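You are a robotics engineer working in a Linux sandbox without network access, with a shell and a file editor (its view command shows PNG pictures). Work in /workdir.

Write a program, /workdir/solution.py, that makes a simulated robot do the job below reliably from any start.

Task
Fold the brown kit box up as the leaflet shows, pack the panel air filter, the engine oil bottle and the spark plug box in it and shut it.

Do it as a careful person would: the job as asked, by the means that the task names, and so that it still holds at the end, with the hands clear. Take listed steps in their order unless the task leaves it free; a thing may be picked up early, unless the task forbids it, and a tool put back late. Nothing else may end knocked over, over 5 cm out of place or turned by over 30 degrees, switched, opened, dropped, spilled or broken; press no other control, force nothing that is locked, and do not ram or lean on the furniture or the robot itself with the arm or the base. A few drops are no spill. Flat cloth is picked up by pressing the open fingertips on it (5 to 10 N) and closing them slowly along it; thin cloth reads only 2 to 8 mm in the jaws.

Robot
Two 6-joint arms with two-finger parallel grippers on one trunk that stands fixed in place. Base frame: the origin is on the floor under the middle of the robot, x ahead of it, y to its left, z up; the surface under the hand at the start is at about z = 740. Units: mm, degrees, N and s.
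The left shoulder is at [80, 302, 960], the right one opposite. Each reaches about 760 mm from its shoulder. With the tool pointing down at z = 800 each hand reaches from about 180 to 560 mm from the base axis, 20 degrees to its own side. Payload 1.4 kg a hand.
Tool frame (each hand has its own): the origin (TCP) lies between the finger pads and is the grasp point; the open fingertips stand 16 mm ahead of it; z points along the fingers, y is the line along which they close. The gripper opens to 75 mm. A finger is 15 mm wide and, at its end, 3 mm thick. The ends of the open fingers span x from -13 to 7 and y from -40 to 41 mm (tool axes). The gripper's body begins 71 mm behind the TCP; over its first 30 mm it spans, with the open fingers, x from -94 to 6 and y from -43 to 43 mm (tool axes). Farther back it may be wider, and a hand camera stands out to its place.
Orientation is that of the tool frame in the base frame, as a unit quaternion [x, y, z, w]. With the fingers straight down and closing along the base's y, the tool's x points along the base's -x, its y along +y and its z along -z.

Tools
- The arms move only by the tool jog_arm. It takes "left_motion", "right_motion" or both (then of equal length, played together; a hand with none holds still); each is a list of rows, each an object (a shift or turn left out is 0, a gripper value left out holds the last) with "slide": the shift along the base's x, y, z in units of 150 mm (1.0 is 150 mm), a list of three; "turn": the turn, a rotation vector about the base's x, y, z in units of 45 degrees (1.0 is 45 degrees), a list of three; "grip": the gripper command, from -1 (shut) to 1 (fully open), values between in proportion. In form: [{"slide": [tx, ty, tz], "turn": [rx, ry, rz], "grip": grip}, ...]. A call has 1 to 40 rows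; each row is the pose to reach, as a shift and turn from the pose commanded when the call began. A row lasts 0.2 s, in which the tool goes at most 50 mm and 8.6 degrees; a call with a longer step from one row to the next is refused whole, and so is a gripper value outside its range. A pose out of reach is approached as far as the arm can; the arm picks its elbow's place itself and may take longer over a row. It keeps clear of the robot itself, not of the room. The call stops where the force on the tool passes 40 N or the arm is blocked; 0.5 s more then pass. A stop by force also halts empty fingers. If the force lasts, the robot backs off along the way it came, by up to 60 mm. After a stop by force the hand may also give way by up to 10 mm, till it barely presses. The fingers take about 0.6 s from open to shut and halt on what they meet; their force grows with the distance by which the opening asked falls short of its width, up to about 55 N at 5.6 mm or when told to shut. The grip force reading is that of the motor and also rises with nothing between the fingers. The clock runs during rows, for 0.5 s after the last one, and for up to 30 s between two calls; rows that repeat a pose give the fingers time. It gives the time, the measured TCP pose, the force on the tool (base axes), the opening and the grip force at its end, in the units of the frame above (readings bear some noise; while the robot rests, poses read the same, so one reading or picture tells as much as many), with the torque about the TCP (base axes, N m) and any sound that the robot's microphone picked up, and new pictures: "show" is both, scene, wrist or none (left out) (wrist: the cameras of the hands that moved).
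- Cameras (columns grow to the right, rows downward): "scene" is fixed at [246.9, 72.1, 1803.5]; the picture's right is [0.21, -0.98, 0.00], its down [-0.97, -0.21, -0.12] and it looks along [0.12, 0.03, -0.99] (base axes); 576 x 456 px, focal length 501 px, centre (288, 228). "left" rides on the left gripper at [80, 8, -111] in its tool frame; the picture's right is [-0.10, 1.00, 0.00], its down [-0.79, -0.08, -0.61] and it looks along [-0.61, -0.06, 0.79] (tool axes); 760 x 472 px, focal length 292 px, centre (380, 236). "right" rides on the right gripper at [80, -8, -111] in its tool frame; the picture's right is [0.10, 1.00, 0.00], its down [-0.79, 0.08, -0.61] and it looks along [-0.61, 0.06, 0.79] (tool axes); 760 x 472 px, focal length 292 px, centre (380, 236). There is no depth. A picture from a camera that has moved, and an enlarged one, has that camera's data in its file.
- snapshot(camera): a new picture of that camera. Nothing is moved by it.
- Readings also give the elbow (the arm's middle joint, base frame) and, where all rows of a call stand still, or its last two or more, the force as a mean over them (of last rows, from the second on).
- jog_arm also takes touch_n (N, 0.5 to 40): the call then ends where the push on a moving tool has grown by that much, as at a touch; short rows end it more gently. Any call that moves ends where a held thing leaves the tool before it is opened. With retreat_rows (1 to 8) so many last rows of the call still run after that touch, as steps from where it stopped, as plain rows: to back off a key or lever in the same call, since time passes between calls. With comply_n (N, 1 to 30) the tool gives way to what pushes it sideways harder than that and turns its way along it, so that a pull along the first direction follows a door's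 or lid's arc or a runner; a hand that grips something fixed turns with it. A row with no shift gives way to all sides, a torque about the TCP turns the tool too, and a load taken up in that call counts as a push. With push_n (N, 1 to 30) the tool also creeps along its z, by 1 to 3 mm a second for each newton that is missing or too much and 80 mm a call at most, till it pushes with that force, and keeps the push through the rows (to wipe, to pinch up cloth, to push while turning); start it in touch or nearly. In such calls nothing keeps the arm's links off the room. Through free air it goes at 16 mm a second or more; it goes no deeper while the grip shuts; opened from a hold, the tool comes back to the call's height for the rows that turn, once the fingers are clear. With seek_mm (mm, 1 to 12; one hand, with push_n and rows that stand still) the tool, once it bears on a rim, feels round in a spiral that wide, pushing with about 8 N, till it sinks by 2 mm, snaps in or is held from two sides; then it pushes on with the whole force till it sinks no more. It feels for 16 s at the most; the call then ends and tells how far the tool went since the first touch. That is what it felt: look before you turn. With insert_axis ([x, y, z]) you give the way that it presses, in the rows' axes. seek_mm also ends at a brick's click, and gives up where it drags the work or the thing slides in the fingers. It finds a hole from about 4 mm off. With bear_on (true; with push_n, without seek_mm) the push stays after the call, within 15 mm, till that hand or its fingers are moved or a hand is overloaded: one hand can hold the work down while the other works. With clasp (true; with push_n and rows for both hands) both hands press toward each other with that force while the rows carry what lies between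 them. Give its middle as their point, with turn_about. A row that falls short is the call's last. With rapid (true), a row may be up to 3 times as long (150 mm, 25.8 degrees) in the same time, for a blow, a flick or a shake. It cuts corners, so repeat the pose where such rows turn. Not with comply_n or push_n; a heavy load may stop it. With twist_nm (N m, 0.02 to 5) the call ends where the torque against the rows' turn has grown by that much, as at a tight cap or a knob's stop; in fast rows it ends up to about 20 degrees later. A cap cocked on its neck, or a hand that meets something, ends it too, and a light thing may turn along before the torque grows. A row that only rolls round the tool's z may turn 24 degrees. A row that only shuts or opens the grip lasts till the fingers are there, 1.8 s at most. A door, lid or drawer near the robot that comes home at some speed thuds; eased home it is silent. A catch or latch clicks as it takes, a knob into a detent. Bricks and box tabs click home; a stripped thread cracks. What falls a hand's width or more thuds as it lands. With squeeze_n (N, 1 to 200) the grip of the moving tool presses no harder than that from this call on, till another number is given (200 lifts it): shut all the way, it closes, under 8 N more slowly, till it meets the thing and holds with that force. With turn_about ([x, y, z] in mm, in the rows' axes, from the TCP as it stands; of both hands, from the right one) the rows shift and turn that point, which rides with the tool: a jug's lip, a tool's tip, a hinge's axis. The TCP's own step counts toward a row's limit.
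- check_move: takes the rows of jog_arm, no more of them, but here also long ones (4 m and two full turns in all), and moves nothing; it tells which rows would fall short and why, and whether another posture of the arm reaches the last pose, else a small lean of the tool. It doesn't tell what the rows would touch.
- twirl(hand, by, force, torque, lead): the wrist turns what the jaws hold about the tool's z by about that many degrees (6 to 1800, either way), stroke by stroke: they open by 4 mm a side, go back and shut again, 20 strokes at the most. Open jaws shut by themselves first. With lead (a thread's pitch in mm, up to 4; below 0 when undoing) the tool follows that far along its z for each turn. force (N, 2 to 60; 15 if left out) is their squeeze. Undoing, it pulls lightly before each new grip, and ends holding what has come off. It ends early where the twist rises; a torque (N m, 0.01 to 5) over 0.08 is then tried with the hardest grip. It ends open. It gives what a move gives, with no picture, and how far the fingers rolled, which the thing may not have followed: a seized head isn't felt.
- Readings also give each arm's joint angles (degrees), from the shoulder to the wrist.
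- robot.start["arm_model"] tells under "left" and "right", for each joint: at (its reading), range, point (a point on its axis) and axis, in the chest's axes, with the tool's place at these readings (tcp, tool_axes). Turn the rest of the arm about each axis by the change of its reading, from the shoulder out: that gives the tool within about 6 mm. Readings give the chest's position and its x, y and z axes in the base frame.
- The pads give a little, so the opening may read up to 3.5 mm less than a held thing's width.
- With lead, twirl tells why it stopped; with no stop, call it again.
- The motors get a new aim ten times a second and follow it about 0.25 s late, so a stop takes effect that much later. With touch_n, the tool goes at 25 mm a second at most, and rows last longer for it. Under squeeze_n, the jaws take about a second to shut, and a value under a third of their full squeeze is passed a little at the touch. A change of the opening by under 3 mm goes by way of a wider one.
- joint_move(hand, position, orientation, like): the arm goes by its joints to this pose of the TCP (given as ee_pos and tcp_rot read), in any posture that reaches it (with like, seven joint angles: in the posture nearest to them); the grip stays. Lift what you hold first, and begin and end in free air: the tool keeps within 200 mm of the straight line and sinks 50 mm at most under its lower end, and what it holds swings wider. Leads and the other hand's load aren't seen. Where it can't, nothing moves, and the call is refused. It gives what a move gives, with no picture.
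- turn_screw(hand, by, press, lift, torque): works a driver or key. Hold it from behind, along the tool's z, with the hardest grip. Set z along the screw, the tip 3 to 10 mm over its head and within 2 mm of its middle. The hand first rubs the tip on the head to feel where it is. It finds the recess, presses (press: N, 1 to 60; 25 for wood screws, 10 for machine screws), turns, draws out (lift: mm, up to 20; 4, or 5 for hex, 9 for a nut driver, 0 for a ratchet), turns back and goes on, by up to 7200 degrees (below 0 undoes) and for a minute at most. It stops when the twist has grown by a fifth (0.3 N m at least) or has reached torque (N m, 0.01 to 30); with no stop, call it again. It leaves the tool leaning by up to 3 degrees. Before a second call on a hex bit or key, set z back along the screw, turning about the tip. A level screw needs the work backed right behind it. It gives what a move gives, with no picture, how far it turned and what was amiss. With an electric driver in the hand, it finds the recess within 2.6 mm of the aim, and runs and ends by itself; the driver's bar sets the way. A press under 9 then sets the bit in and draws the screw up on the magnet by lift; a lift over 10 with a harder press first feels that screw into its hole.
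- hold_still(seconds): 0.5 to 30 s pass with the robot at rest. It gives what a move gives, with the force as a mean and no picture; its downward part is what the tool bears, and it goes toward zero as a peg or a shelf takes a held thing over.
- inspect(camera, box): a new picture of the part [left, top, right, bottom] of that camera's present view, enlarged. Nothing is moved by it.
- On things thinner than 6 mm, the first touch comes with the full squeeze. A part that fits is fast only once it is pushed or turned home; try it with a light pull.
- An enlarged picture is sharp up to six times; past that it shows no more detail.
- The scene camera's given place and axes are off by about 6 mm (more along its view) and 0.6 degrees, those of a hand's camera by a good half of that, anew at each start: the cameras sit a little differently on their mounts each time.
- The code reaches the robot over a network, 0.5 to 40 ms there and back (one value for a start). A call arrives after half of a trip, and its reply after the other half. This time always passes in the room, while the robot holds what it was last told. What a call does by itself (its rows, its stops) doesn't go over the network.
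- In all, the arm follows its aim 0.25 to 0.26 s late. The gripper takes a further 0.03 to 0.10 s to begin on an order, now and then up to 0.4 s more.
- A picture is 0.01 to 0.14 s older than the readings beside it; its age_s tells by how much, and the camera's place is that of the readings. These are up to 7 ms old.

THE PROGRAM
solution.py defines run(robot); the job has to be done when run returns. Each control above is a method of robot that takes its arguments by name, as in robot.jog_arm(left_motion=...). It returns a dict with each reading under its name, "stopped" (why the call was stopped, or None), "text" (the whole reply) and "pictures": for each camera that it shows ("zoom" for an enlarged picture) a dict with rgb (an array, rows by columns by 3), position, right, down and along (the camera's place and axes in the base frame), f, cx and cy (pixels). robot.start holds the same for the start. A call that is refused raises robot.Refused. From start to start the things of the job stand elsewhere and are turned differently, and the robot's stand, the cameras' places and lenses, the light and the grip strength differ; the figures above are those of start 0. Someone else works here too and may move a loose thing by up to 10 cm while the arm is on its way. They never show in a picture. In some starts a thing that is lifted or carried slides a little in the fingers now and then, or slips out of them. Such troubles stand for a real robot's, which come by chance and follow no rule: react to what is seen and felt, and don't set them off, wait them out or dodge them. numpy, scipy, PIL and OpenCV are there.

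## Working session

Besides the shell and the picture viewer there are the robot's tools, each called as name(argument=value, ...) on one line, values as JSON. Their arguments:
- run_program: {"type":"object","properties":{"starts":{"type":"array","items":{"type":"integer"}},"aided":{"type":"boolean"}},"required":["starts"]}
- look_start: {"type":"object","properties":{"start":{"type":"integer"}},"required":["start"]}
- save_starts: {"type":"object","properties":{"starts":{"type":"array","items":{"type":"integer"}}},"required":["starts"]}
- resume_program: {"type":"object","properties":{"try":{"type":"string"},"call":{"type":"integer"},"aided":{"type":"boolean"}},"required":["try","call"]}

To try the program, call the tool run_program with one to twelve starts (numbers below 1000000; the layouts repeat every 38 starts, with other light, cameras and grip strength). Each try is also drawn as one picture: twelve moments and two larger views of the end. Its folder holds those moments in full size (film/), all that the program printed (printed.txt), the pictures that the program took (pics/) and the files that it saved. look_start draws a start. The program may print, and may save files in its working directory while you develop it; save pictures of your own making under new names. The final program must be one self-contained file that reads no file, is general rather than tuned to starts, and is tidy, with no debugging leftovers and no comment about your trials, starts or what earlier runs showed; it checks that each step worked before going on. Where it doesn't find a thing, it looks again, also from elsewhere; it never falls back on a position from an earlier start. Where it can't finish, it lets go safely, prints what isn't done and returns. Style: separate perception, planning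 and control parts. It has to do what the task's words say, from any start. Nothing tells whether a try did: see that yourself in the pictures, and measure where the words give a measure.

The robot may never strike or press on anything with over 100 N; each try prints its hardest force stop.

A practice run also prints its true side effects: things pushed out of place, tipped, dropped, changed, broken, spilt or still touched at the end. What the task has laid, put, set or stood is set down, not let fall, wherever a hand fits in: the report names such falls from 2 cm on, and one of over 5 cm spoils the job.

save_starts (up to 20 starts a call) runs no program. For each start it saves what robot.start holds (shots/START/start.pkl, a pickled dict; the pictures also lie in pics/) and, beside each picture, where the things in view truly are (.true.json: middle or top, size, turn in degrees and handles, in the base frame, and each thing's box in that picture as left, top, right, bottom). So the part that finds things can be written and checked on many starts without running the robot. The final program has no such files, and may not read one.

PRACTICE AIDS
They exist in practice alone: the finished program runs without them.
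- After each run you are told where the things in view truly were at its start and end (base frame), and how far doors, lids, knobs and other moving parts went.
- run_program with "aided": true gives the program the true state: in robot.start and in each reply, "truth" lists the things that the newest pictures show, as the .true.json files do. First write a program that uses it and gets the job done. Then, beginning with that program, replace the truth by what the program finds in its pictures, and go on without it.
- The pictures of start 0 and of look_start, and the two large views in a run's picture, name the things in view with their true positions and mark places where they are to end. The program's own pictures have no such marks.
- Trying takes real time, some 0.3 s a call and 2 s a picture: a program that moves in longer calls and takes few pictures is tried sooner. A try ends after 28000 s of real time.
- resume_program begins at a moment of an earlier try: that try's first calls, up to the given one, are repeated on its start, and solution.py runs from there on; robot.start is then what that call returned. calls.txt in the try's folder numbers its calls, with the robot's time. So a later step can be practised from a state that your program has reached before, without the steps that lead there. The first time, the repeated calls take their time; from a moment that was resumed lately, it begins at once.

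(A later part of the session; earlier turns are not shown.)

```bash
cd /workdir; cat src/g_control.py src/i_job.py; cat dev/harness.py
```

```text
# ======================================================================================================
# Control: moving the arms and looking
# ======================================================================================================

class Mishap(Exception):
    """A step could not go on as planned."""


class Arms:
    """Moves the soft arms along paths of aims, making up for their sag, their friction and the forces asked."""

    def __init__(self, robot):
        self.robot, self.reply, self.clicks = robot, robot.start, 0
        self.model, self.command, self.goal, self.lead = {}, {}, {}, {}
        for hand in HANDS:
            self.model[hand] = ArmModel(hand, inv(self.reading(hand)) @ camera_pose(robot.start["pictures"][hand]))
            self.rebase(hand, 75)

    def reading(self, hand):
        return pose(Rotation.from_quat(self.reply[hand + "_tcp_rot"]).as_matrix(), self.reply[hand + "_ee_pos"])

    def joints(self, hand):
        q = inverse(hand, self.reading(hand))
        return np.delete(self.reply[hand + "_joint angles"], 2) if q is None else q

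    def force(self, hand):
        return np.array(self.reply.get(hand + "_mean force", self.reply[hand + "_wrist_force"]))

    def opening(self, hand):
        return self.reply[hand + "_opening"]

    def where(self, hand):
        return self.model[hand].tool(self.joints(hand))

    def rebase(self, hand, opening):
        """Starts afresh from where the arm has come to rest."""
        self.command[hand], self.goal[hand] = self.reading(hand), Aim(self.where(hand), opening=opening)
        self.lead[hand] = self.joints(hand), np.zeros(6)

    def order(self, hand, aim):
        """The pose to command so that the tool gets to its aim."""
        q = self.model[hand].joints(aim.T)
        if q is None:
            raise Mishap(f"a place is out of the {hand} hand's reach")
        before, lead = self.lead[hand]
        lead = np.clip(lead + 2 * (q - before), -DEAD_BAND, DEAD_BAND)
        self.lead[hand] = q, lead
        return forward(hand, q + lead + joint_torques(hand, q, aim.wrench) * (MOTOR_GIVE + LINK_GIVE))

    def call(self, control, **arguments):
        try:
            self.reply = control(**arguments)
        except self.robot.Refused as refusal:
            raise Mishap(refusal) from refusal
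        self.clicks += str(self.reply.get("heard")).count("click")
        return self.reply["stopped"]

    def swing(self, hand, T):
        """A long move through free air: by the joints, or in a straight line where the robot finds no such way."""
        command, opening = self.order(hand, Aim(T)), self.goal[hand].opening
        try:
            stop = self.call(self.robot.joint_move, hand=hand, position=command[:3, 3].tolist(),
                             orientation=Rotation.from_matrix(command[:3, :3]).as_quat().tolist(),
                             like=np.insert(self.lead[hand][0], 2, 0).tolist())
        except Mishap:
            self.move({hand: T})
            return
        if stop:
            self.rebase(hand, opening)
            raise Mishap(stop)
        self.command[hand], self.goal[hand] = command, Aim(T, opening=opening)

    def rest(self):
        for hand in HANDS:
            if apart(self.goal[hand].T, REST[hand]).max() > 0.1:
                self.swing(hand, REST[hand])
                if self.goal[hand].opening > 0:
                    self.grip(hand, 0)

    def move(self, paths, speed=150.0, settle=0, carrying=False):
        """Moves each hand through its aim or list of aims; the lists of two hands are played in step."""
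        rows = self.interpolate(paths, min(speed / 5, 42))
        rows = {hand: aims + aims[-1:] * settle for hand, aims in rows.items()}
        while all(rows.values()):
            done, stop = self.play({hand: aims[:40] for hand, aims in rows.items()})
            rows = {hand: aims[done:] for hand, aims in rows.items()}
            if stop:
                for hand, aims in rows.items():
                    self.rebase(hand, self.goal[hand].opening)
                    aims[:0] = [self.goal[hand].toward(aim, t) for aim in aims[:1] for t in (0.25, 0.5, 0.75)]
                if carrying or "left the tool" not in stop:
                    raise Mishap(stop)

    def interpolate(self, paths, step):
        rows = {hand: [self.goal[hand]] for hand in paths}
        for aims in zip(*(path if isinstance(path, list) else [path] for path in paths.values())):
            legs = [(done[-1], aim if isinstance(aim, Aim) else Aim(aim)) for done, aim in zip(rows.values(), aims)]
            count = max(start.rows_to(end, step) for start, end in legs)
            for done, (start, end) in zip(rows.values(), legs):
                done += [start.toward(end, (k + 1) / count) for k in range(count)]
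        return {hand: done[1:] for hand, done in rows.items()}

    def play(self, rows):
        """One call of jog_arm. Gives the number of rows done and why it stopped, if it did."""
        orders = {hand: [self.order(hand, aim) for aim in aims] for hand, aims in rows.items()}
        motions = {hand + "_motion": [{"slide": ((T - self.command[hand])[:3, 3] / 150).tolist(),
                                       "turn": (log_rot((T @ inv(self.command[hand]))[:3, :3]) * 4 / np.pi).tolist(),
                                       "grip": aim.opening / 37.5 - 1} for T, aim in zip(orders[hand], aims)]
                   for hand, aims in rows.items()}
        stop = self.call(self.robot.jog_arm, **motions)
        last_row = re.search(r"row (\d+)", stop or "")
        for hand, aims in rows.items():
            done = int(last_row[1]) if last_row else len(aims)
            self.command[hand], self.goal[hand] = orders[hand][done - 1], aims[done - 1]
        return done, stop or next((key for key in self.reply if "out of reach" in key), None)

    def grip(self, hand, opening, squeeze=200):
        stop = self.call(self.robot.jog_arm, squeeze_n=squeeze, **{hand + "_motion": [{"grip": opening / 37.5 - 1}]})
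        self.goal[hand].opening = opening
        if stop:
            self.rebase(hand, opening)

    def pinch(self, hand, what, squeeze=200):
        self.grip(hand, 0, squeeze)
        if not 1.2 < self.opening(hand) < 16:
            raise Mishap(f"the {hand} hand missed {what}")

    def wait(self, seconds):
        self.call(self.robot.hold_still, seconds=seconds)

    def feel_table(self, poses):
        """Lowers the fingertips from just above the given poses; tells how much higher than there the table is."""
        self.move({hand: raised(T, 3) for hand, T in poses.items()}, speed=40)
        free, levels = {hand: self.force(hand)[2] for hand in poses}, {}
        for depth in (2.5, 4.5, 7):
            feeling = [hand for hand in poses if hand not in levels]
            if feeling:
                self.move({hand: raised(poses[hand], -depth) for hand in feeling}, speed=20)
            for hand in feeling:
                push, height = self.force(hand)[2] - free[hand], self.where(hand)[2, 3] - poses[hand][2, 3]
                if push > 3.5 or height + depth > 1.8 or depth == 7:
                    levels[hand] = height + 0.08 * push
        return levels

    def withdraw(self):
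        """Lets go of whatever the hands hold and takes them back the way their fingers point, then up and away."""
        for hand in HANDS:
            if apart(self.goal[hand].T, REST[hand]).max() > 0.1:
                for back, up in ((0, 0), (50, 10), (0, 90), (0, 100)):
                    T = raised(drawn_back(self.where(hand), back), up)
                    with contextlib.suppress(Mishap):
                        self.move({hand: Aim(T, opening=min(self.opening(hand) + 10, 75))}, speed=100, settle=1)
        with contextlib.suppress(Mishap):
            self.rest()


class World:
    """What is known of the box, the parts and the table, and the looks that keep it up to date."""
    CALIBRATION_VIEWS = ((15, 0, 0), (15, 0, 70), (15, 0, -70), (30, 50, 0), (30, -50, 30), (40, 0, 90), (40, 0, -90))

    def __init__(self, robot):
        self.robot, self.arms = robot, Arms(robot)
        self.lenses = {name: (data["f"], np.array([data["cx"], data["cy"]]))
                       for name, data in robot.start["pictures"].items()}
        self.scene = camera_pose(robot.start["pictures"]["scene"])
        self.box, self.folds, self.table, self.bench = None, dict.fromkeys(CREASES, 0.0), None, None
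        self.parts, self.clicks = {}, dict.fromkeys(HANDS, 0)

    def camera(self, name):
        return self.scene if name == "scene" else self.arms.where(name) @ self.arms.model[name].mount

    def snapshot(self, name):
        return Picture(self.robot.snapshot(camera=name)["pictures"][name], self.camera(name))

    def zoom(self, name, points):
        """An enlarged picture that takes in the given points."""
        camera, (f, centre) = self.camera(name), self.lenses[name]
        seen = apply(inv(camera), points)
        pixels = seen[:, :2] / np.maximum(seen[:, 2:], 1) * f + centre
        low = np.clip(pixels.min(0) - 12, 0, 2 * centre - 40)
        high = np.clip(pixels.max(0) + 12, low + 40, 2 * centre)
        reply = self.robot.inspect(camera=name, box=np.r_[low, high].astype(int).tolist())
        return Picture(reply["pictures"]["zoom"], camera)

    def locate_blank(self):
        self.arms.rest()
        for name in ("scene", *HANDS):
            blank = search_blank(self.snapshot(name), range(0, 360, 4))
            picture = self.zoom("scene", apply(blank, at_height(OUTLINE)))
            blank = fit_blank(picture, blank, (25, 12, 8, 4))
            if blank is not None:
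                return blank, picture
        raise Mishap("the flat blank isn't seen")

    def calibrate(self):
        """Uses the flat blank as a gauge for the scene camera and both arms. Tells whether it lay still."""
        self.box, picture = self.locate_blank()
        scene = fit_camera(picture, self.box, (6, 3), spread=(6, 6, 12, 0.6, 0.6, 0.6))
        self.scene = self.scene if scene is None else scene
        for hand in HANDS:
            self.calibrate_arm(hand)
        shift = -np.mean([model.x[:3] for model in self.arms.model.values()], axis=0) * [1, 1, 0]
        self.scene, gauge = pose(place=shift) @ self.scene, pose(place=shift) @ self.box
        for hand, model in self.arms.model.items():
            model.set(np.r_[model.x[:3] + shift, model.x[3:]])
            self.arms.rebase(hand, 75)
        self.box = self.locate_blank()[0]
        return apart(self.box, gauge).max() < 1.5

    def calibrate_arm(self, hand):
        model, views = self.arms.model[hand], []
        for view in self.CALIBRATION_VIEWS + (None,):
            try:
                self.arms.swing(hand, viewing_pose(model, apply(self.box, [0, 40, 0]), *view) if view else REST[hand])
            except Mishap:
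                continue
            self.arms.wait(0.7)
            picture = self.snapshot(hand)
            if not views:
                rough = search_blank(picture, yaw_of(self.box) + np.arange(-12, 13, 3))
                picture.camera = self.box @ inv(rough) @ picture.camera
            camera = fit_camera(picture, self.box, (40, 25, 12, 6, 3) if view else (6, 3))
            if camera is not None:
                views.append((self.arms.joints(hand), camera))
                model.learn(views)
        if len(views) < 5:
            raise Mishap(f"the {hand} camera saw too little of the blank")

    def look(self, expected):
        """Clears the view and measures the box, starting from the folds that are expected."""
        self.arms.rest()
        folds = {**self.folds, **expected}
        corners = np.concatenate(panel_corners(self.box, folds) + panel_corners(self.box, self.folds))
        pictures = [self.zoom(name, corners) for name in ("scene", *HANDS)]
        self.box, self.folds = fit_box(pictures, self.table, self.box, self.folds, expected)

    def note(self, part, pictures):
        """Takes a part as packed or notes where it lies, if the pictures show it. Tells whether they do."""
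        if any(lies_in_box(picture, part, self.box) for picture in pictures):
            self.parts.pop(part, None)
            return True
        sightings = list(filter(None, (find_part(picture, part) for picture in pictures)))
        if part in self.parts and any(apart(seen.pose, self.parts[part].pose)[0] < 15 for seen in sightings):
            sightings.append(self.parts[part]._replace(misfit=3))
        if sightings:
            self.parts[part] = min(sightings, key=lambda seen: seen.misfit)
        return bool(sightings)

    def survey(self, parts):
        """Finds these parts: from above, or else with the hands' cameras."""
        self.arms.rest()
        halves = [self.zoom("scene", at_height([(x, y * s) for x in (200, 800) for y in (-90, 620)], TABLE))
                  for s in (1, -1)]
        for part in parts:
            if not self.note(part, halves):
                self.seek(part)

    def seek(self, part):
        """Looks for a part where it was last seen, in the box, and then all over the table."""
        places = [self.parts[part].pose[:2, 3].clip((300, -360), (700, 360))] if part in self.parts else []
        for x, y in places + [self.box[:2, 3]] + list(itertools.product((350, 620), (330, -330))):
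            hand = HANDS[int(y < 0)]
            self.arms.grip(hand, 75)
            self.arms.swing(hand, viewing_pose(self.arms.model[hand], [x, y, TABLE], 5, distance=400))
            pictures = [self.snapshot(hand)]
            self.arms.rest()
            if self.note(part, pictures):
                return
        raise Mishap(f"the {part.name} isn't seen")


# ======================================================================================================
# The job
# ======================================================================================================

class Step(NamedTuple):
    """A piece of work: what it does, the skill that does it, and the folds that it should leave."""
    name: str
    skill: object
    arguments: tuple = ()
    folds: dict = {}
    tries: int = 4


def wall_step(world):
    folds = world.folds
    for part in sorted(world.parts, key=lambda part: world.parts[part].pose[0, 3]):
        if (footprint(world.parts[part].corners()) & busy_cells(world.box, world.bench)).any():
            return Step(f"move the {part.name} aside", park_part, (part,), tries=6)
    if folds["back"] < 25 and (apart(world.box, world.bench.crosswise) > (22, 6)).any():
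        return Step("slide the blank between the hands", slide_blank, tries=9)
    if folds["front"] < 7:
        return Step("pry the front wall off the table", pry_front_wall, folds={"front": 13})
    if folds["back"] + folds["lid"] < 10:
        return Step("pry the lid off the table", pry_lid, folds={"lid": 18})
    if folds["back"] < WALL_UP:
        return Step("fold the back wall up", fold_back_wall, folds={"back": 76, "lid": 0})
    return Step("fold the front wall up", fold_front_wall, folds={"front": 84})


def next_step(world):
    """The first step of the leaflet that isn't seen to be done."""
    folds = world.folds
    if min(folds["front"], folds["back"]) < WALL_UP:
        return wall_step(world)
    if gape_of(folds) < 4:
        return None
    if gape_of(folds) < 55:
        return Step("tuck the flap in and shut the lid", tuck_in, folds={"lid": 95, "tuck": 84})
    if (apart(world.box, world.bench.facing) > (18, 6)).any():
        return Step("turn the box to face the robot", carry_box, tries=6)
    for hand in HANDS:
        ears = {hand + " front ear": 102, hand + " back ear": 101}
        if min(folds[ear] for ear in ears) < EAR_IN and not side_stands(folds, hand):
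            return Step(f"fold the {hand} ears in", fold_ears, (hand,), {**ears, "front": 75, "back": 69})
    for hand in HANDS:
        if not side_stands(folds, hand):
            return Step(f"roll the {hand} side wall over", fold_side_wall, (hand,), {**square_side(hand), "front": 85, "back": 86})
    for part in world.parts:
        return Step(f"pack the {part.name}", pack_part, (part,), tries=6)
    return Step("fold the wings in and lower the lid", lower_lid,
                folds={"lid": 59, "tuck": 39, "left wing": 87, "right wing": 87})


def prepare(world):
    for _ in range(3):
        if world.calibrate():
            break
    world.survey(PARTS)
    things = [apply(world.box, at_height(OUTLINE))] + [seen.corners() for seen in world.parts.values()]
    world.table = map_table([world.snapshot(name) for name in ("scene", *HANDS)], things)
    world.bench = plan_bench(world.table)


def work(world):
    tries = collections.Counter()
    while step := next_step(world):
        tries[step.name] += 1
        if tries[step.name] > step.tries:
            raise Mishap(f"could not {step.name}")
        try:
            step.skill(world, *step.arguments)
            world.arms.rest()
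        except Mishap as mishap:
            print(f"Trying to {step.name}: {mishap}")
            world.arms.withdraw()
        world.look(step.folds)
        if step.skill in (park_part, pack_part):
            world.survey(list(world.parts))


def run(robot):
    world = World(robot)
    try:
        prepare(world)
        work(world)
        print("The box is folded, packed and shut.")
    except Mishap as mishap:
        print(f"Not done: {mishap}.")
        world.arms.withdraw()


# ---------------- development harness ----------------
import pickle, os, time, builtins, traceback, sys
np.set_printoptions(precision=1, suppress=True, linewidth=220)
LIVE=not re.fullmatch('/workdir(/tmp|/dev)?',os.getcwd())
TRUE={'front wall':'front','back wall':'back','lid':'lid','tuck flap':'tuck'}
SHORT={'front':'F','back':'B','lid':'lid','tuck':'tuck'}
PIV={'front':(0,-59),'back':(0,59),'lid':(0,117),'tuck':(0,231.5)}
for _h,_s in (('left',-1),('right',1)):
    for _a,_b,_c,_p in (('lid wing','wing','w',(82,173.2)),('front ear','front ear','Fe',(90,-89)),('back ear','back ear','Be',(90,89)),('outer wall','outer','o',(93.2,0)),('wall top','rim','t',(151.2,0)),('inner wall','inner','i',(158,0))):
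        TRUE[f'{_h} {_a}']=f'{_h} {_b}';SHORT[f'{_h} {_b}']=_h[0].upper()+_c;PIV[f'{_h} {_b}']=(_p[0]*_s,_p[1])
def _w(f,a):
    with open(f if LIVE else '/dev/stdout','a') as o: builtins.print(re.sub(r'\[ ','[',re.sub(' +',' ',' '.join(map(str,a)))), file=o)
def detail(*a):
    if LIVE or '-v' in sys.argv: _w('detail.txt',a)
def print(*a):
    _w('log.txt',a)
    if LIVE: detail('#',*a)
class Spy:
    def __init__(s, robot, state=None):
        s.r, s.start, s.Refused = robot, robot.start, robot.Refused
        s.st=state or dict(n=0,things={},G=None,said={});s.fresh=[];s.take(robot.start)
    def take(s,out):
        if out.get('truth') is not None:
            s.fresh=out['truth']
            for t in out['truth']: s.st['things'][t['name']]=dict(t,n=s.st['n'])
    def __getattr__(s, name):
        f = getattr(s.r, name)
        def g(**k):
            try: out = f(**k)
            except s.Refused: s.st['n']+=REFUSED_COUNTS; raise
            s.st['n'] += 1; s.take(out)
            for key in out:
                if not key.startswith(('left_','right_','chest','text','truth','pictures','clock','stopped','taken','stops so')) and 'times;' not in key and 'joints allow' not in key: print('  NOTE', s.st['n'], key[:110], str(out[key])[:90])
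            if out.get('stopped'): detail('  STOP',s.st['n'],out['stopped'][:110])
            return out
        return g
    def folds(s,age=1e9): return {TRUE[k[14:]]:t['now'] for k,t in s.st['things'].items() if k[14:] in TRUE and s.st['n']-t['n']<=age}
    def box(s,age=3,raw=False):
        T={k:t for k,t in s.st['things'].items() if s.st['n']-t['n']<=age};b=s.st['things'].get('brown kit box')
        if not b: return None
        PP=panel_poses(pose(),s.folds());P=[(apply(PP[TRUE[k[14:]]],[*PIV[TRUE[k[14:]]],0]),t['pivot']) for k,t in T.items() if k[14:] in TRUE and 'wing' not in k]
        x=[*b['centre'][:2],b['yaw']]
        if len(P)>2:
            a,c=map(np.array,zip(*P));x=least_squares(lambda y:np.r_[(apply(planar(*y),a)-c)[:,:2].ravel(),(y-x)*('brown kit box' in T)],x,loss='soft_l1').x
        B=planar(*x,TABLE+CARD/2)
        return B if raw or s.st['G'] is None else s.st['G']@B
    def changes(s):
        now={SHORT[k]:round(v) for k,v in s.folds().items()};b=s.st['things'].get('brown kit box');said=s.st['said']
        if b: now.update(x=round(b['centre'][0]),y=round(b['centre'][1]),z=round(b['centre'][2]),yaw=round(b['yaw']),tilt=b['tilt'])
        out=[f'{k}={v}' for k,v in now.items() if abs(v-said.get(k,0))>=2 and not said.update({k:v})]
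        for p in PARTS:
            t=s.st['things'].get(p.name)
            if t and np.abs(np.subtract(t['centre'],said.get(p.name,0))).max()>2: said[p.name]=t['centre'];out.append(f"{p.name.split()[1]}{np.int32(t['centre'])}{t['yaw']:.0f}t{t['tilt']}")
        return ' '.join(out)
REFUSED_COUNTS=1
def xyy(B): return f'({B[0,3]:.1f},{B[1,3]:.1f},{yaw_of(B):.1f})'
def fstr(f): return ' '.join(f'{v}={f[k]:.0f}' for k,v in SHORT.items() if abs(f.get(k,0))>1.6)
def _plain(o):
    c=type(o).__name__
    if c in globals() and isinstance(o,tuple): return ('__t',c,tuple(_plain(v) for v in o))
    if c in globals() and hasattr(o,'__dict__'): return ('__o',c,{k:_plain(v) for k,v in o.__dict__.items() if k!='robot'})
    return {_plain(k):_plain(v) for k,v in o.items() if k!='pictures'} if isinstance(o,dict) else [_plain(v) for v in o] if isinstance(o,list) else o
def _back(o):
    if isinstance(o,tuple) and o and isinstance(o[0],str) and o[0]=='__t':
        if o[1]=='Part': return next(p for p in PARTS if p.name==o[2][0])
        return globals()[o[1]](*map(_back,o[2]))
    if isinstance(o,tuple) and o and isinstance(o[0],str) and o[0]=='__o':
        x=object.__new__(globals()[o[1]]);x.__dict__.update(_back(o[2]));return x
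    return {_back(k):_back(v) for k,v in o.items()} if isinstance(o,dict) else [_back(v) for v in o] if isinstance(o,list) else o
def save(W):
    import zlib
    if LIVE: pickle.dump((W.robot.st['n'],zlib.compress(pickle.dumps((W.robot.st,_plain(W))))),open('ck.pkl','ab'))
def load(robot,name,call):
    import zlib
    f=open(f'/workdir/runs/{name}/ck.pkl','rb');n=-1
    while n<call: n,d=pickle.load(f)
    assert n==call,n
    st,d=pickle.loads(zlib.decompress(d));W=_back(d)
    if robot: W.robot=W.arms.robot=Spy(robot,st)
    return W
_call=Arms.call
def _logged(A,control,**k):
    stop=_call(A,control,**k);W=Spy.W;out=[]
    if W.box is None: return stop
    fr=[f for f in traceback.extract_stack() if f.name not in ('_logged','play','move','swing','grip','pinch','wait')][-1]
    for h in HANDS:
        if h+'_motion' in k or abs(A.reply[h+'_ee_pos'][1])<330:
            S=Side(W.box,h);f=lambda v:(S.axes.T@v)*[1,S.sign,1];tip=apply(A.where(h),TIP)
            out.append(f"{h[0]}{f(tip-S.centre).round().astype(int)}F{f(-A.force(h)).round().astype(int)}o{A.opening(h):.1f}")
    detail(A.robot.st['n'],fr.name,'SW' if 'like' in k else '',*out,A.robot.changes())
    return stop
Arms.call=_logged
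_pinit=Picture.__init__
def _pi(s,data,camera): _pinit(s,data,camera);s.data=data
Picture.__init__=_pi
_fit=fit_box
USE_TRUTH=True
def fit_box(pictures,table,box,folds,expected):
    R=Spy.W.robot;t=time.process_time();B,F=_fit(pictures,table,box,folds,expected);t=time.process_time()-t;Bt=R.box();Ft={**folds,**R.folds()}
    if LIVE: pickle.dump(dict(pics=[dict(png=cv2.imencode('.png',p.data['rgb'])[1],f=p.data['f'],cx=p.data['cx'],cy=p.data['cy'],camera=p.camera) for p in pictures],box=box,folds=folds,expected=expected,true_box=Bt,true_folds=Ft,fresh=list(R.folds(3)),got=(B,F),n=R.st['n']),open(f"look_{R.st['n']:04d}.pkl",'wb'))
    if Bt is None: print('   est',xyy(B),fstr(F),f'{t:.1f}s');return B,F
    print('   true',xyy(Bt),fstr(Ft),'' if USE_TRUTH==2 else f"| err {xyy(inv(Bt)@B)} {fstr({k:F[k]-v for k,v in R.folds(3).items() if abs(F[k]-v)>3})} {t:.1f}s")
    return (Bt,Ft) if USE_TRUTH else (B,F)
_next=next_step
STOP_AT=None
def next_step(W):
    R=W.robot
    if R.st['G'] is None and R.box() is not None: R.st['G']=W.box@inv(R.box(9,True));print('frame',xyy(R.st['G']),'box',xyy(W.box),'bench',W.bench.crosswise[0,3],W.bench.facing[0,3])
    step=_next(W);save(W)
    print(R.st['n'],f"{W.arms.reply.get('clock',0):.0f}s",step and step.name)
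    if step and STOP_AT and re.search(STOP_AT,step.name): return None
    return step
RESUME=None
_run=run
_winit=World.__init__
def _wi(s,robot): Spy.W=s;_winit(s,robot)
World.__init__=_wi
def run(robot):
    t=time.time()
    try:
        if RESUME:
            Spy.W=W=load(robot,*RESUME)
            if type(robot).__name__=='Fake': robot.attach(W)
            globals().get('main',work)(W)
        else: _run(Spy(robot))
    except Exception as e: print('EXC',*[f'{f.name}:{f.lineno}' for f in traceback.extract_tb(e.__traceback__)][-5:],repr(e)[:300])
    print('end call',Spy.W.robot.st['n'],f"clock {Spy.W.arms.reply.get('clock',0):.0f}",'real',round(time.time()-t))
    if LIVE and QUIET: robot.inspect(camera='scene',box=[0,0,20,20])
QUIET=True
_find=find_part
def find_part(picture,part,*a):
    r=_find(picture,part,*a)
    if LIVE:
        R=Spy.W.robot;t=R.st['things'].get(part.name);G=R.st['G']
        if t and G is not None:
            Tt=G@planar(*t['centre'][:2],t['yaw'],TABLE)
            if r:
                e=min((inv(Tt)@r.pose@planar(0,0,k) for k in (0,180)),key=lambda T:abs(yaw_of(T)))
                if picture.camera[2,3]<1200 or apart(e,pose()).max()>4: detail('  find',R.st['n'],part.name[:5],'cam z',int(picture.camera[2,3]),f'misfit {r.misfit:.1f} err',xyy(e),r.size)
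            elif picture.camera[2,3]<1200: pickle.dump((picture.data,picture.camera,part.name,Tt),open(f"miss_{R.st['n']}.pkl",'wb'))
    return r
```

```bash
cd /workdir; sed -n 1,290p src/h_skills.py
```

```text
# ======================================================================================================
# Control: handling the parts
# ======================================================================================================

def take_part(world, part, hand, frame, hold):
    """Looks at a part once more from just above it and grips it. Gives the frame that it was taken in."""
    arms = world.arms
    arms.swing(hand, raised(frame @ hold, HOVER))
    arms.grip(hand, 75)
    seen = find_part(world.snapshot(hand), part)
    if seen is None:
        raise Mishap(f"the {part.name} isn't under the hand")
    world.parts[part] = seen
    found = min((seen.pose, seen.pose @ planar(0, 0, 180)), key=lambda T: apart(T, frame)[1])
    if apart(found, frame).max() > 25 or not arms.model[hand].reaches(found @ hold, 1):
        raise Mishap(f"the {part.name} has moved")
    arms.move({hand: [raised(found @ hold, seen.size[2] + 8), found @ hold]})
    arms.grip(hand, 0, squeeze=PART_SQUEEZE)
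    if abs(arms.opening(hand) - seen.size[1]) > 6:
        raise Mishap(f"the fingers missed the {part.name}")
    return found


def carry_part(world, part, hand, path):
    """Takes the held part along a path and sets it down at the end, or back at the start if the way is blocked."""
    arms, width, passed = world.arms, world.arms.opening(hand), [world.arms.goal[hand].T]
    try:
        for T in path[:-1]:
            arms.move({hand: T}, carrying=True)
            passed.append(T)
        arms.move({hand: path[-1]}, speed=70, carrying=True)
        if arms.where(hand)[2, 3] > path[-1][2, 3] + 7:
            raise Mishap(f"something lies under the {part.name}")
    except Mishap:
        if arms.opening(hand) > width - 4:
            arms.move({hand: passed[::-1]}, speed=100, carrying=True)
        raise
    arms.grip(hand, width + 8)
    arms.move({hand: raised(path[-1], 80)})


def carrying_height(world):
    return 12 + max(seen.size[2] for seen in world.parts.values())


def pull_part(world, part):
    plan = plan_pull(world.arms.model, world.parts[part])
    if plan is None:
        raise Mishap(f"the {part.name} is out of reach")
    hand, path = plan
    world.arms.swing(hand, path[0])
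    world.arms.grip(hand, 0)
    world.arms.move({hand: path[1:]}, speed=80)


def park_part(world, part):
    """Lays a part down beside the place of work, turned so that it can be packed from there."""
    plan = plan_parking(world.arms.model, world.parts[part], taken_cells(world, part))
    if plan is None:
        return pull_part(world, part)
    hand, frame, hold, spot = plan
    frame, height = take_part(world, part, hand, frame, hold), carrying_height(world)
    return carry_part(world, part, hand, [raised(frame @ hold, height), raised(spot @ hold, height), spot @ hold])


def pack_part(world, part):
    seen = world.parts[part]
    grasp = next(plan_grasps(world.arms.model, seen.pose, (PACKING_PITCH, 35)), None)
    if grasp is None:
        park_part(world, part)
        return
    hand, frame, hold = grasp
    frame, height = take_part(world, part, hand, frame, hold), carrying_height(world)
    slot, beside = slot_pose(world.box, part, seen.size), world.box @ planar(-170 * SIDE[hand], -8, 90)
    way = [raised(frame, height), raised(beside, 72), raised(slot @ planar(-6, 0, 0), 70), raised(slot, 45), slot]
    carry_part(world, part, hand, [T @ hold for T in way])
    world.arms.move({hand: raised(beside @ planar(-30, 0, 0) @ hold, 110)})


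# ======================================================================================================
# Control: moving the blank and raising its front and back walls
# ======================================================================================================

def slide_blank(world):
    """Slides the flat blank between two fingertips that stand on the table."""
    arms, flat = world.arms, max(world.folds.values()) < 7
    plan = plan_slide(arms.model, world.box, world.bench.crosswise, world.table, NOOK_PAIRS if flat else NOOK_PAIRS[:1])
    if plan is None:
        raise Mishap("the blank is out of the hands' reach")
    nooks, way = plan
    first, last = nook_poses(way[0], nooks, 14), nook_poses(way[-1], nooks, 14)
    along = [first] + [nook_poses(station, nooks, -4) for station in way]
    for hand in HANDS:
        arms.swing(hand, raised(first[hand], 60))
    arms.move({hand: Aim(raised(first[hand], 10), opening=0) for hand in HANDS}, settle=3)
    levels = arms.feel_table(first)
    arms.move({hand: [raised(poses[hand], levels[hand] - 0.2) for poses in along] for hand in HANDS}, speed=60)
    world.box = way[-1]
    arms.move({hand: [raised(blend(along[-1][hand], last[hand], 0.5), 3), raised(last[hand], 50)] for hand in HANDS})


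def arc(u, crease, radius, angle, behind=0.0):
    """A place behind a flap that turns up about a crease along u."""
    return np.array([u, crease + radius * cos(angle) + behind * sin(angle), radius * sin(angle) - behind * cos(angle)])


def arc_force(angle, turning, inward=0.0):
    return np.array([0, -turning * sin(angle) - inward * cos(angle), turning * cos(angle) - inward * sin(angle)])


class Pin:
    """A shut hand that pins the box to the table with its fingertips."""

    def __init__(self, world, hand, place, stance, point=(6, 2, 16), press=20):
        self.arms, self.hand, self.side = world.arms, hand, Side(world.box, hand)
        self.place, self.stance, self.point, self.press = np.add(place, CARD / 2 * EZ), stance, point, press

    def above(self, height, outward=0):
        return self.side.aim(self.place + [0, outward, height], self.stance, self.point, opening=0)

    def against(self, force=(0, 0, 0)):
        """Presses down and takes up most of the force that the other hand exerts."""
        return self.side.aim(self.place, self.stance, self.point, (-0.7 * force[0], 0.7 * force[1], -self.press), 0)

    def take(self):
        self.arms.move({self.hand: self.above(12)}, settle=2)
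        self.arms.move({self.hand: [self.above(-1.5), self.against()]}, speed=80)

    def leave(self, height=80, outward=0):
        self.arms.move({self.hand: [self.above(0), self.above(12), self.above(height, outward)]})


def pry(world, hand, pin, u, length, lift, stages, curl=0.0):
    """Lifts a flat flap by friction on its cut edge, so far that it keeps a gap for a fingertip."""
    arms, side = world.arms, Side(world.box, hand)

    def pad(angle, gap=0, height=0, force=(0, 0, 0)):
        radius = length * (1 - curl * (angle / 40) ** 2) + gap
        return side.aim(arc(u, 59, radius, angle, CARD / 2) + height * EZ, (0, 5.5), (0, 20, 16), force, 40)

    arms.swing(hand, pad(0, 6, 70).T)
    arms.move({hand: pad(0, 5, 10)}, settle=1)
    level = arms.feel_table({hand: pad(0, 5).T})[hand]
    for top, thrust in stages:
        arms.move({hand: [pad(0, 5, level - 1), pad(0, -8, level - 1)]}, speed=40)
        angles = np.r_[0, np.linspace(0, top, 5)]
        forces = [arc_force(angle, lift * min(1, angle / 14) - 3 * (angle == 0), thrust) for angle in angles]
        arms.move({hand: [pad(angle, 0, level, force) for angle, force in zip(angles, forces)],
                   pin.hand: [pin.against(force) for force in forces]}, speed=90)
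        arms.move({hand: [pad(top / 3, force=arc_force(0, 0, thrust / 2)), pad(top / 4, 8)],
                   pin.hand: [pin.against()] * 2}, speed=80)
    arms.move({hand: [pad(0, 14, 45), pad(0, 20, 130)]})


def pry_front_wall(world):
    pin = Pin(world, "right", (-25, 20, 0), (15, 25), (6, 0, 16), 22)
    world.arms.swing(pin.hand, pin.above(90).T)
    pin.take()
    pry(world, "left", pin, -25, 58.4, 4.7, ((19, 14), (32, 12)))
    pin.leave(90)


def pry_lid(world):
    pin = Pin(world, "left", (-20, 15, 0), (20, 55))
    world.arms.swing(pin.hand, pin.above(80).T)
    pin.take()
    pry(world, "right", pin, -20, WALL + LID + TUCK, 1.3, ((26, 7.5), (42, 7)), 0.08)
    pin.leave()


class Pusher:
    """A shut hand whose tip gets under the front or back wall and turns it about its crease."""

    def __init__(self, world, hand, u, last_lean):
        self.arms, self.hand, self.side = world.arms, hand, Side(world.box, hand)
        self.u, self.last_lean = u, last_lean

    def tip(self, v, z, lean=58, force=(0, 0, 0)):
        return self.side.aim((self.u, v, z), (20, lean), (3, 0, 16), force, 0)

    def behind(self, angle, force=(0, 0, 0)):
        return self.tip(*arc(0, 59, 49, angle, 4)[1:], np.interp(angle, (20, 138), (58, self.last_lean)), force)

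    def wedge(self, pin):
        self.arms.move({self.hand: self.tip(126, 3)}, speed=80)
        self.arms.move({self.hand: [self.tip(116, 3), self.tip(108, 4)],
                        pin.hand: [pin.against(), pin.against((0, -8, 0))]}, speed=60)

    def turn(self, pin, first, last):
        angles = np.linspace(first, last, 2 + int((last - first) / 10))
        forces = [arc_force(angle, min(5.3, (angle - first) / 4 + 1)) for angle in angles]
        self.arms.move({self.hand: list(map(self.behind, angles, forces)), pin.hand: list(map(pin.against, forces))},
                       speed=80)

    def release(self, pin, last):
        angles = np.linspace(last, 0.45 * last, 6)[1:]
        self.arms.move({self.hand: list(map(self.behind, angles)), pin.hand: [pin.against()] * 5}, speed=100)


def fold_back_wall(world):
    """Lifts the lid out of the way and bends the back wall well past upright, since it springs back."""
    arms, push = world.arms, Pusher(world, "right", -20, 35)
    pin = Pin(world, "left", (-10, 5, 0), (0, 50), (0, 2, 16))
    arms.swing(pin.hand, pin.above(80).T)
    arms.swing(push.hand, push.tip(330, 70, 50).T)
    pin.take()
    arms.move({push.hand: [push.tip(315, 20, 50), push.tip(300, 8)]}, settle=1)
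    lifting = ((20, 140), (40, 140), (58, 130), (66, 95), (66, 40))
    arms.move({push.hand: [push.tip(255, 12)] + [push.tip(*arc(0, 117, r, angle, 3)[1:]) for angle, r in lifting]})
    push.wedge(pin)
    push.turn(pin, 12, 80)
    push.release(pin, 80)
    pin.leave(15)
    pin = Pin(world, "left", (-10, 45, 0), (0, 54), (0, 2, 16))
    pin.take()
    push.turn(pin, 40, 145)
    pin.leave(25, 30)
    arms.move({pin.hand: [pin.side.aim(arc(-10, -14, 95, angle, 3) + 36 * EZ, (10, 70)) for angle in (15, 35, 55, 70)]})
    arms.wait(3)
    arms.move({pin.hand: pin.above(40, 30)})
    pin.take()
    push.release(pin, 145)
    arms.move({push.hand: [push.tip(140, 30), push.tip(260, 80, 40)]})
    pin.leave(70, 100)


def over_the_lid(world):
    """The way of the right hand to the middle of the box that lies crosswise."""
    side = Side(world.box, "right")
    return [side.aim((-60, 260, 260), (28, 20)).T, side.aim((-35, 10, 250), (28, 0)).T]


def fold_front_wall(world):
    arms, push = world.arms, Pusher(world, "left", -30, 52)
    pin = Pin(world, "right", (-30, 10, 0), (28, 0), (6, 0, 16))
    arms.swing(push.hand, push.tip(170, 80).T)
    arms.move({pin.hand: over_the_lid(world) + [pin.above(150)]})
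    pin.take()
    arms.move({push.hand: push.tip(140, 25)}, settle=1)
    push.wedge(pin)
    push.turn(pin, 12, 145)
    arms.wait(8)
    push.release(pin, 145)
    arms.move({push.hand: [push.tip(140, 40), push.tip(200, 120, 40)]})
    pin.leave(100)
    arms.move({pin.hand: over_the_lid(world)[::-1]})


def carry_box(world):
    """Takes the box by its front wall and sets it down facing the robot."""
    arms, start, goal, wall = world.arms, world.box, world.bench.facing, world.folds["front"]
    crosswise = apart(start, goal)[1] > 40
    grasp = rot(EX, 90 - wall) @ rot(EY, 25) @ rot(EZ, 180) @ DOWN

    def grip(box, height, opening=None):
        return Aim(box @ tool_at(grasp, (40, -59 - height * cos(wall), height * sin(wall))), opening=opening)

    if crosswise:
        arms.move({"right": over_the_lid(world)})
    else:
        arms.swing("right", grip(start, 110).T)
    arms.move({"right": grip(start, 90, 60)}, settle=1)
    arms.move({"right": grip(start, 30)})
    arms.pinch("right", "the front wall")
    arms.move({"right": [grip(blend(start, goal, t), 31) for t in np.linspace(0, 1, 9)]}, speed=80, carrying=True)
    world.box = goal
    arms.grip("right", 50)
    arms.move({"right": grip(goal, 120)})


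# ======================================================================================================
# Control: the ears and the side walls
# ======================================================================================================

# Pitch, lean, turn and roll of the hand with the back (1) or front (-1) ear at 0, 60, 110 and 150 degrees.
EAR_STANCES = {1: ((10, 35, 35, 38), (55, 45, 20, 5), (0, 0, 0, 0), (0, -15, -45, -60)),
               -1: ((35, 25, 5, -5), (10, 20, 25, 24), (0, 0, 0, 0), (-60, -55, -40, -20))}


def ear_aim(side, end, angle, push=0):
    """The shut fingertips behind the back or front ear as it stands at an angle."""
    wall, radius, height = 80 - 4 * end, np.interp(angle, (60, 110), (44, 41)), np.interp(angle, (80, 140), (24, 10))
    _, v, inward = arc(0, 90, radius, angle, 4)
    place = end * (59 + height * cos(wall) - inward * sin(wall)), v, height * sin(wall) + inward * cos(wall)
    stance = [np.interp(angle, (0, 60, 110, 150), values) for values in EAR_STANCES[end]]
    return side.aim(place, stance, force=(-end * push * cos(angle), -push * sin(angle), 0), opening=0)


def fold_ears(world, hand):
    """Lays those ears of one side that still stand out flat against their walls, from where they spring back."""
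```

```bash
cd /workdir; sed -n 291,561p src/h_skills.py
```

```text
    arms, side = world.arms, Side(world.box, hand)
    pin = Pin(world, other(hand), (-10, 125, 0), (20, 30), press=14)
    arms.swing(pin.hand, pin.above(90).T)
    pin.take()

    def fold(end, far, near):
        start = ear_aim(side, end, -25)
        arms.swing(hand, pose(place=side.vector(far)) @ start.T)
        arms.move({hand: [Aim(pose(place=side.vector(near)) @ start.T, opening=0), start]})
        arms.move({hand: [ear_aim(side, end, angle, np.clip(angle / 15, 0, 1.5)) for angle in range(-10, 171, 15)]})
        arms.wait(6)

    if world.folds[hand + " back ear"] < EAR_IN:
        fold(1, (-10, 50, 65), (0, 30, 0))
        arms.move({hand: [ear_aim(side, 1, angle) for angle in range(150, 59, -15)] + [side.aim((0, 150, 80), (30, 30))]})
    if world.folds[hand + " front ear"] < EAR_IN:
        fold(-1, (0, 0, 80), (0, 0, 45))
        way_back = ((150, 8), (130, 18), (110, 20), (90, 22), (90, 70))
        arms.move({hand: [raised(ear_aim(side, -1, angle).T, z) for angle, z in way_back]})
    pin.leave(90)


def wall_aim(side, angle, push=0):
    """Angles up to 90 raise the outer wall; the next 180 roll the inner wall over with the inner finger."""
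    radius, behind = np.interp(angle, (195, 240, 265), (43, 39, 30)), np.interp(angle, (150, 200), (4, 1.4))
    outer, rim = min(angle, 90), angle - max(angle - 90, 0) / 2
    place = arc(0, 93.2, WALL, outer) + arc(0, 0, 6.8, rim) + arc(0, 0, radius, angle, behind)
    opening = max(0, np.interp(angle, (110, 160), (0, 1)) * (np.interp(angle, (180, 230), (104, 95)) - place[1]))
    stance = np.interp(angle, (20, 130), (15, 34)), np.interp(angle, (20, 90, 170, 215), (58, 45, 15, 0))
    return side.aim(place, stance, (0, -opening / 2, 16), arc_force(angle, push), opening)


class Clamp:
    """A hand that grips the box on its own side and can tip it about the outermost edge there."""

    def __init__(self, world, hand, T, edge, point, press):
        self.arms, self.hand, self.side = world.arms, hand, Side(world.box, hand)
        self.T, self.edge, self.point, self.press = T, edge, apply(inv(T), self.side.point(point)), press

    def tipped(self, angle):
        return self.side.tipped(self.T, self.edge, angle)

    def against(self, force=(0, 0, 0)):
        return Aim(self.T, self.side.vector((0, 0.7 * force[1], -self.press)), self.point)

    def leave(self):
        self.arms.move({self.hand: self.T})
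        self.arms.grip(self.hand, 36)
        self.arms.move({self.hand: [raised(self.T, 48), raised(drawn_back(self.T, 40), 48)]})


def clamp_back_ear(world, hand):
    """Grips the back ear and with it draws the back wall upright."""
    arms, side, corner = world.arms, Side(world.box, hand), (59, 88, 0)

    def grip(wall, height=0, opening=None):
        T = hinge(side.point(corner), side.axes @ EY, 92 - wall) @ side.aim((24, 85, 16), (46, 0, -7)).T
        return Aim(raised(T, height), opening=opening)

    arms.swing(hand, grip(80, 80).T)
    arms.move({hand: [grip(76, 55, 40)] * 3 + [grip(68), grip(68, opening=10)]}, settle=1)
    arms.pinch(hand, "the back ear", squeeze=6)
    arms.move({hand: [grip(74), grip(80), grip(86), grip(92), grip(92, -3), grip(92)]}, speed=50)
    arms.pinch(hand, "the back ear")
    return Clamp(world, hand, grip(87.5).T, 215, corner, 6)


def clamp_side_wall(world, hand):
    T = Side(world.box, hand).aim((0, 90, 36), (25, 0), (0, 0, 0)).T
    world.arms.swing(hand, drawn_back(T, 85))
    world.arms.move({hand: [Aim(drawn_back(T, 60), opening=50)] * 3 + [T]})
    world.arms.pinch(hand, "the side wall", squeeze=25)
    return Clamp(world, hand, T, 95, (0, 90, 36), 10)


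def right_front_wall(world, hand):
    """Pinches the front wall upright."""
    arms, side = world.arms, Side(world.box, hand)

    def grip(u, back=0, opening=None):
        return side.aim((u, 42, 30), (0, 35, 0, 90), (0, 0, 16 + back), opening=opening)

    arms.swing(hand, grip(-68, 90).T)
    arms.move({hand: [grip(-68, 65, 50)] * 3 + [grip(-68), grip(-63, opening=24), grip(-59, opening=8)]}, settle=1)
    arms.pinch(hand, "the front wall")
    arms.grip(hand, 40)
    arms.move({hand: grip(-59, 90)})


def seat_tabs(world, hand):
    """Pinches the double wall shut and strokes down it, which draws the inner wall's tabs into their slots."""
    arms, side, clicks = world.arms, Side(world.box, hand), world.arms.clicks

    def grip(z, pull=0):
        return side.aim((0, 89, z), (34, 0), force=(0, 0, -pull))

    for squeeze in (25, 32, 40):
        arms.pinch(hand, "the side wall")
        arms.wait(0.5)
        arms.grip(hand, 0, squeeze)
        arms.move({hand: [grip(28, 10), grip(14, 18), grip(14, 4)]}, speed=50)
        arms.grip(hand, 20)
        if arms.clicks > clicks:
            break
        arms.move({hand: grip(32)})
    arms.move({hand: side.aim((0, 89, 75), (20, 0))})


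def press_rim(world, hand):
    """Presses on the rim's inner edge, so that the tabs click home."""
    side = Side(world.box, hand)
    stages = ((75, 0), (60, 0), (59, 30), (59, 30), (60, 0), (75, 0))
    pressing = [side.aim((0, 85, z), (20, 0, 0, -60), force=(0, 0, -force), opening=0) for z, force in stages]
    world.arms.move({hand: pressing + [side.aim((-30, 120, 130), (22, 10, 0, -30))]}, speed=100)


def get_under_side_wall(world, hand, clamp):
    """Tips the box so that the fingertips get under the side wall."""
    arms, side = world.arms, Side(world.box, hand)
    arms.swing(hand, side.aim((0, 250, 60), (15, 58)).T)
    arms.move({hand: side.aim((0, 240, 10), (15, 58), opening=0), clamp.hand: clamp.tipped(6)}, settle=2)
    arms.move({hand: side.aim((0, 200, 10), (15, 58))})
    arms.move({clamp.hand: [clamp.T, clamp.against()]}, speed=60)


def straddle_side_wall(world, hand, clamp):
    """Takes a side wall that has sprung half open between the open fingertips and stands it up again."""
    arms, side = world.arms, Side(world.box, hand)
    upright = side.aim((0, 96, 38), (34, 22), (0, 24, 16), opening=48)
    path = [side.tipped(upright.T, 93.2, out) for out in np.linspace(100 - world.folds[hand + " outer"], 0, 5)]
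    arms.swing(hand, drawn_back(path[0], 70))
    arms.move({hand: Aim(drawn_back(path[0], 40), opening=upright.opening), clamp.hand: clamp.against()}, settle=2)
    arms.move({hand: path}, speed=80)


def fold_side_wall(world, hand):
    """Raises a side wall, rolls it over the ears and locks it, while the other hand holds the box."""
    arms, side, clicks = world.arms, Side(world.box, hand), world.arms.clicks
    other_stands, bend = side_stands(world.folds, other(hand)), world.folds[hand + " rim"] + world.folds[hand + " inner"]
    clamp = (clamp_side_wall if other_stands else clamp_back_ear)(world, other(hand))
    if bend > 50:
        straddle_side_wall(world, hand, clamp)
    else:
        if not other_stands:
            arms.move({clamp.hand: clamp.against()})
            right_front_wall(world, hand)
        get_under_side_wall(world, hand, clamp)
    for angles in (range(210 if bend > 50 else 15, 211, 15), (225, 240), (250, 260)):
        pushes = np.interp(angles, (15, 30, 90, 110, 180, 230), (0, 1.5, 1.5, 2.5, 3.5, 0))
        arms.move({hand: [wall_aim(side, angle, push) for angle, push in zip(angles, pushes)],
                   clamp.hand: [clamp.against(force) for force in map(arc_force, angles, pushes)]}, speed=80)
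    seat_tabs(world, hand)
    press_rim(world, hand)
    world.clicks[hand] += arms.clicks - clicks
    clamp.leave()


# ======================================================================================================
# Control: the lid
# ======================================================================================================

def flap_aim(box, hand, flap, gape, angle, back=0, opening=None):
    """A grip on the tuck flap or on a hand's own lid wing, or the pose that far back from it."""
    s, name = -SIDE[hand], flap if flap == "tuck" else f"{hand} {flap}"
    slant, x, y = (50, 25, 252) if flap == "tuck" else (40, 121, 189)
    along, across = np.array([-s * sin(slant), -cos(slant), 0]), np.array([s * cos(slant), -sin(slant), 0])
    grip = tool_at(np.c_[across, np.cross(along, across), along], (s * x, y, 0), (0, 0, 16 + back))
    return Aim(panel_poses(box, {"back": 87, "lid": 93 - gape, name: angle})[name] @ grip, opening=opening)


def wing_aims(box, stages, hands=HANDS):
    return {hand: [flap_aim(box, hand, "wing", *stage) for stage in stages] for hand in hands}


def crease_tuck(world, gape, wing):
    """Bends the tuck flap with the left hand while the right one holds the lid by its wing."""
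    arms, box, tuck = world.arms, world.box, world.folds["tuck"]
    arms.swing("left", flap_aim(box, "left", "tuck", gape, tuck, 70).T)
    arms.move({"left": [flap_aim(box, "left", "tuck", gape, tuck, back, 70) for back in (70, 70, 70, 0)]})
    arms.pinch("left", "the tuck flap")
    stages = ((99, 30), (101, 60), (102, 84), (102, 84), (100, 60), (98, 40))
    arms.move({"left": [flap_aim(box, "left", "tuck", *stage) for stage in stages],
               "right": [flap_aim(box, "right", "wing", stage[0], wing) for stage in stages]})
    arms.grip("left", 40)
    arms.move({"left": flap_aim(box, "left", "tuck", *stages[-1], 82)})
    return stages[-1][0]


def on_tuck(side, gape, height=0, push=0):
    """The shut fingertips on the tuck flap, close to its crease."""
    flap = rot(EY, gape - 36)
    place = [62, -20, WALL + height] + rot(EY, gape) @ [-LID, 0, 0] + flap @ [-14, 0, CARD / 2]
    return side.aim(place, (0, 25, 0, 75), (6, 0, 16), -push * flap @ EZ, 0)


def lower_lid(world):
    """Folds the tuck flap and the wings in and lowers the lid till the wings run inside the side walls."""
    arms, box, gape = world.arms, world.box, gape_of(world.folds)
    sides = {hand: Side(box, hand) for hand in HANDS}

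    def take_wing(hand):
        arms.move(wing_aims(box, [(gape, world.folds[hand + " wing"], back, 65) for back in (60, 60, 60, 0)], [hand]))
        arms.pinch(hand, "the lid's wing")

    def leave_wing(hand):
        arms.grip(hand, 24)
        arms.move({hand: [flap_aim(box, hand, "wing", 49, 92, 26), sides[hand].aim((-40, 135, 100), (72, 0))]})

    arms.swing("right", flap_aim(box, "right", "wing", gape, world.folds["right wing"], 60).T)
    take_wing("right")
    if world.folds["tuck"] < 30:
        gape = crease_tuck(world, gape, world.folds["right wing"])
    take_wing("left")
    arms.move(wing_aims(box, ((96, 20), (92, 40), (86, 60), (78, 80), (74, 93))))
    arms.move(wing_aims(box, ((66, 93), (58, 92), (49, 92))))
    leave_wing("right")
    side = sides["right"]
    arms.move({"right": [side.aim((-30, 130, 185), (15, 20, 0, 45), opening=0), on_tuck(side, 49, 35), on_tuck(side, 49, 2)]})
    leave_wing("left")
    arms.move({"left": sides["left"].aim((-60, 200, 130), (45, 15))})
    arms.move({"right": [on_tuck(side, gape, 0, 3) for gape in (45, 35, 25, 15, 8)]}, speed=80)
    arms.move({"right": [on_tuck(side, 28), on_tuck(side, 40, 15), on_tuck(side, 40, 45)]})


def ramp_aim(side, gape, tuck, push=0, back=0):
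    """The sloping back of one finger against the tuck flap's edge, which slides down it as the flap folds."""
    edge = [63, -28, WALL] + rot(EY, gape) @ [-LID, 0, 0] + rot(EY, gape - tuck) @ [-TUCK, 0, CARD / 2]
    roll, nod = np.interp(tuck, (45, 85), (70, 90)), np.interp(tuck, (85, 105), (0, 5))
    place = edge - [back + np.interp(roll, (70, 90), (15, 7)), 0, np.interp(tuck, (40, 105), (13, 17))]
    slope = np.interp(tuck, (45, 105), (38, 15))
    return side.aim(np.maximum(place, [-np.inf, -np.inf, 62]), (0, 15, 0, roll, nod), (0, 15, 16),
                    (push * cos(slope), 0, -push * sin(slope)), 30)


def on_lid(side, gape, height=0, push=0):
    lid = rot(EY, gape)
    return side.aim([62, 42, WALL] + lid @ [-78, 0, CARD / 2 + height], (-8, 52), (6, 2, 16), -push * lid @ EZ, 0)


def tuck_in(world):
    """The right hand folds the tuck flap under and guides it like a shoehorn while the left one lowers the lid."""
    arms, left, right = world.arms, Side(world.box, "left"), Side(world.box, "right")
    gape, tuck = gape_of(world.folds), world.folds["tuck"]
    nod = np.interp(gape, (30, 36), (8, 12))

    def horn(u, z, opening=0, force=(0, 0, 0)):
        return right.aim((u, -28, z), (0, 15, 0, 90, nod), (0, opening / 2, 16), force, opening)

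    pin = Pin(world, "left", (10, 86, WALL), (10, 26), press=24)
    arms.swing("left", pin.above(50, 50).T)
    arms.swing("right", raised(ramp_aim(right, gape, tuck, back=20).T, 80))
    arms.move({"left": pin.above(30, 30)}, settle=2)
    pin.take()
    arms.move({"right": ramp_aim(right, gape, tuck, back=8)})
    stages = [(angle, np.interp(angle, (40, 60, 90), (2, 4, 4.5))) for angle in np.linspace(tuck, 104, 7)]
    arms.move({"right": [ramp_aim(right, gape, *stage) for stage in stages],
               "left": [pin.against((push, 0, 0)) for _, push in stages]}, speed=60)
    arms.move({"right": horn(-56, 50, 30, (3, 0, 0))}, speed=60)
    arms.move({"right": horn(-58, 50, 12, (2, 0, 0))}, speed=60, settle=1)
    arms.pinch("right", "the front wall", squeeze=10)
    pin.leave(40, 20)
    arms.move({"right": horn(-62, 50, 0, (0, 0, -3)), "left": left.aim((15, 110, 140), (5, 45))})
    arms.move({"left": on_lid(left, gape + 6, 15)})
    arms.move({"left": [on_lid(left, gape + 3)] + [on_lid(left, g, 0, 12) for g in np.linspace(gape, 9, 5)]}, speed=30)
    arms.grip("right", 12)
    arms.move({"right": [horn(-62, 66, 12), horn(-72, 85, 12)]}, speed=60)
    arms.move({"right": right.aim((-80, 100, 140), (0, 25, 0, 90))})
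    arms.move({"left": [on_lid(left, 4, 0, 12), on_lid(left, -1, 0, 22)]}, speed=50)
    arms.move({"left": on_lid(left, 0, 70)})
```

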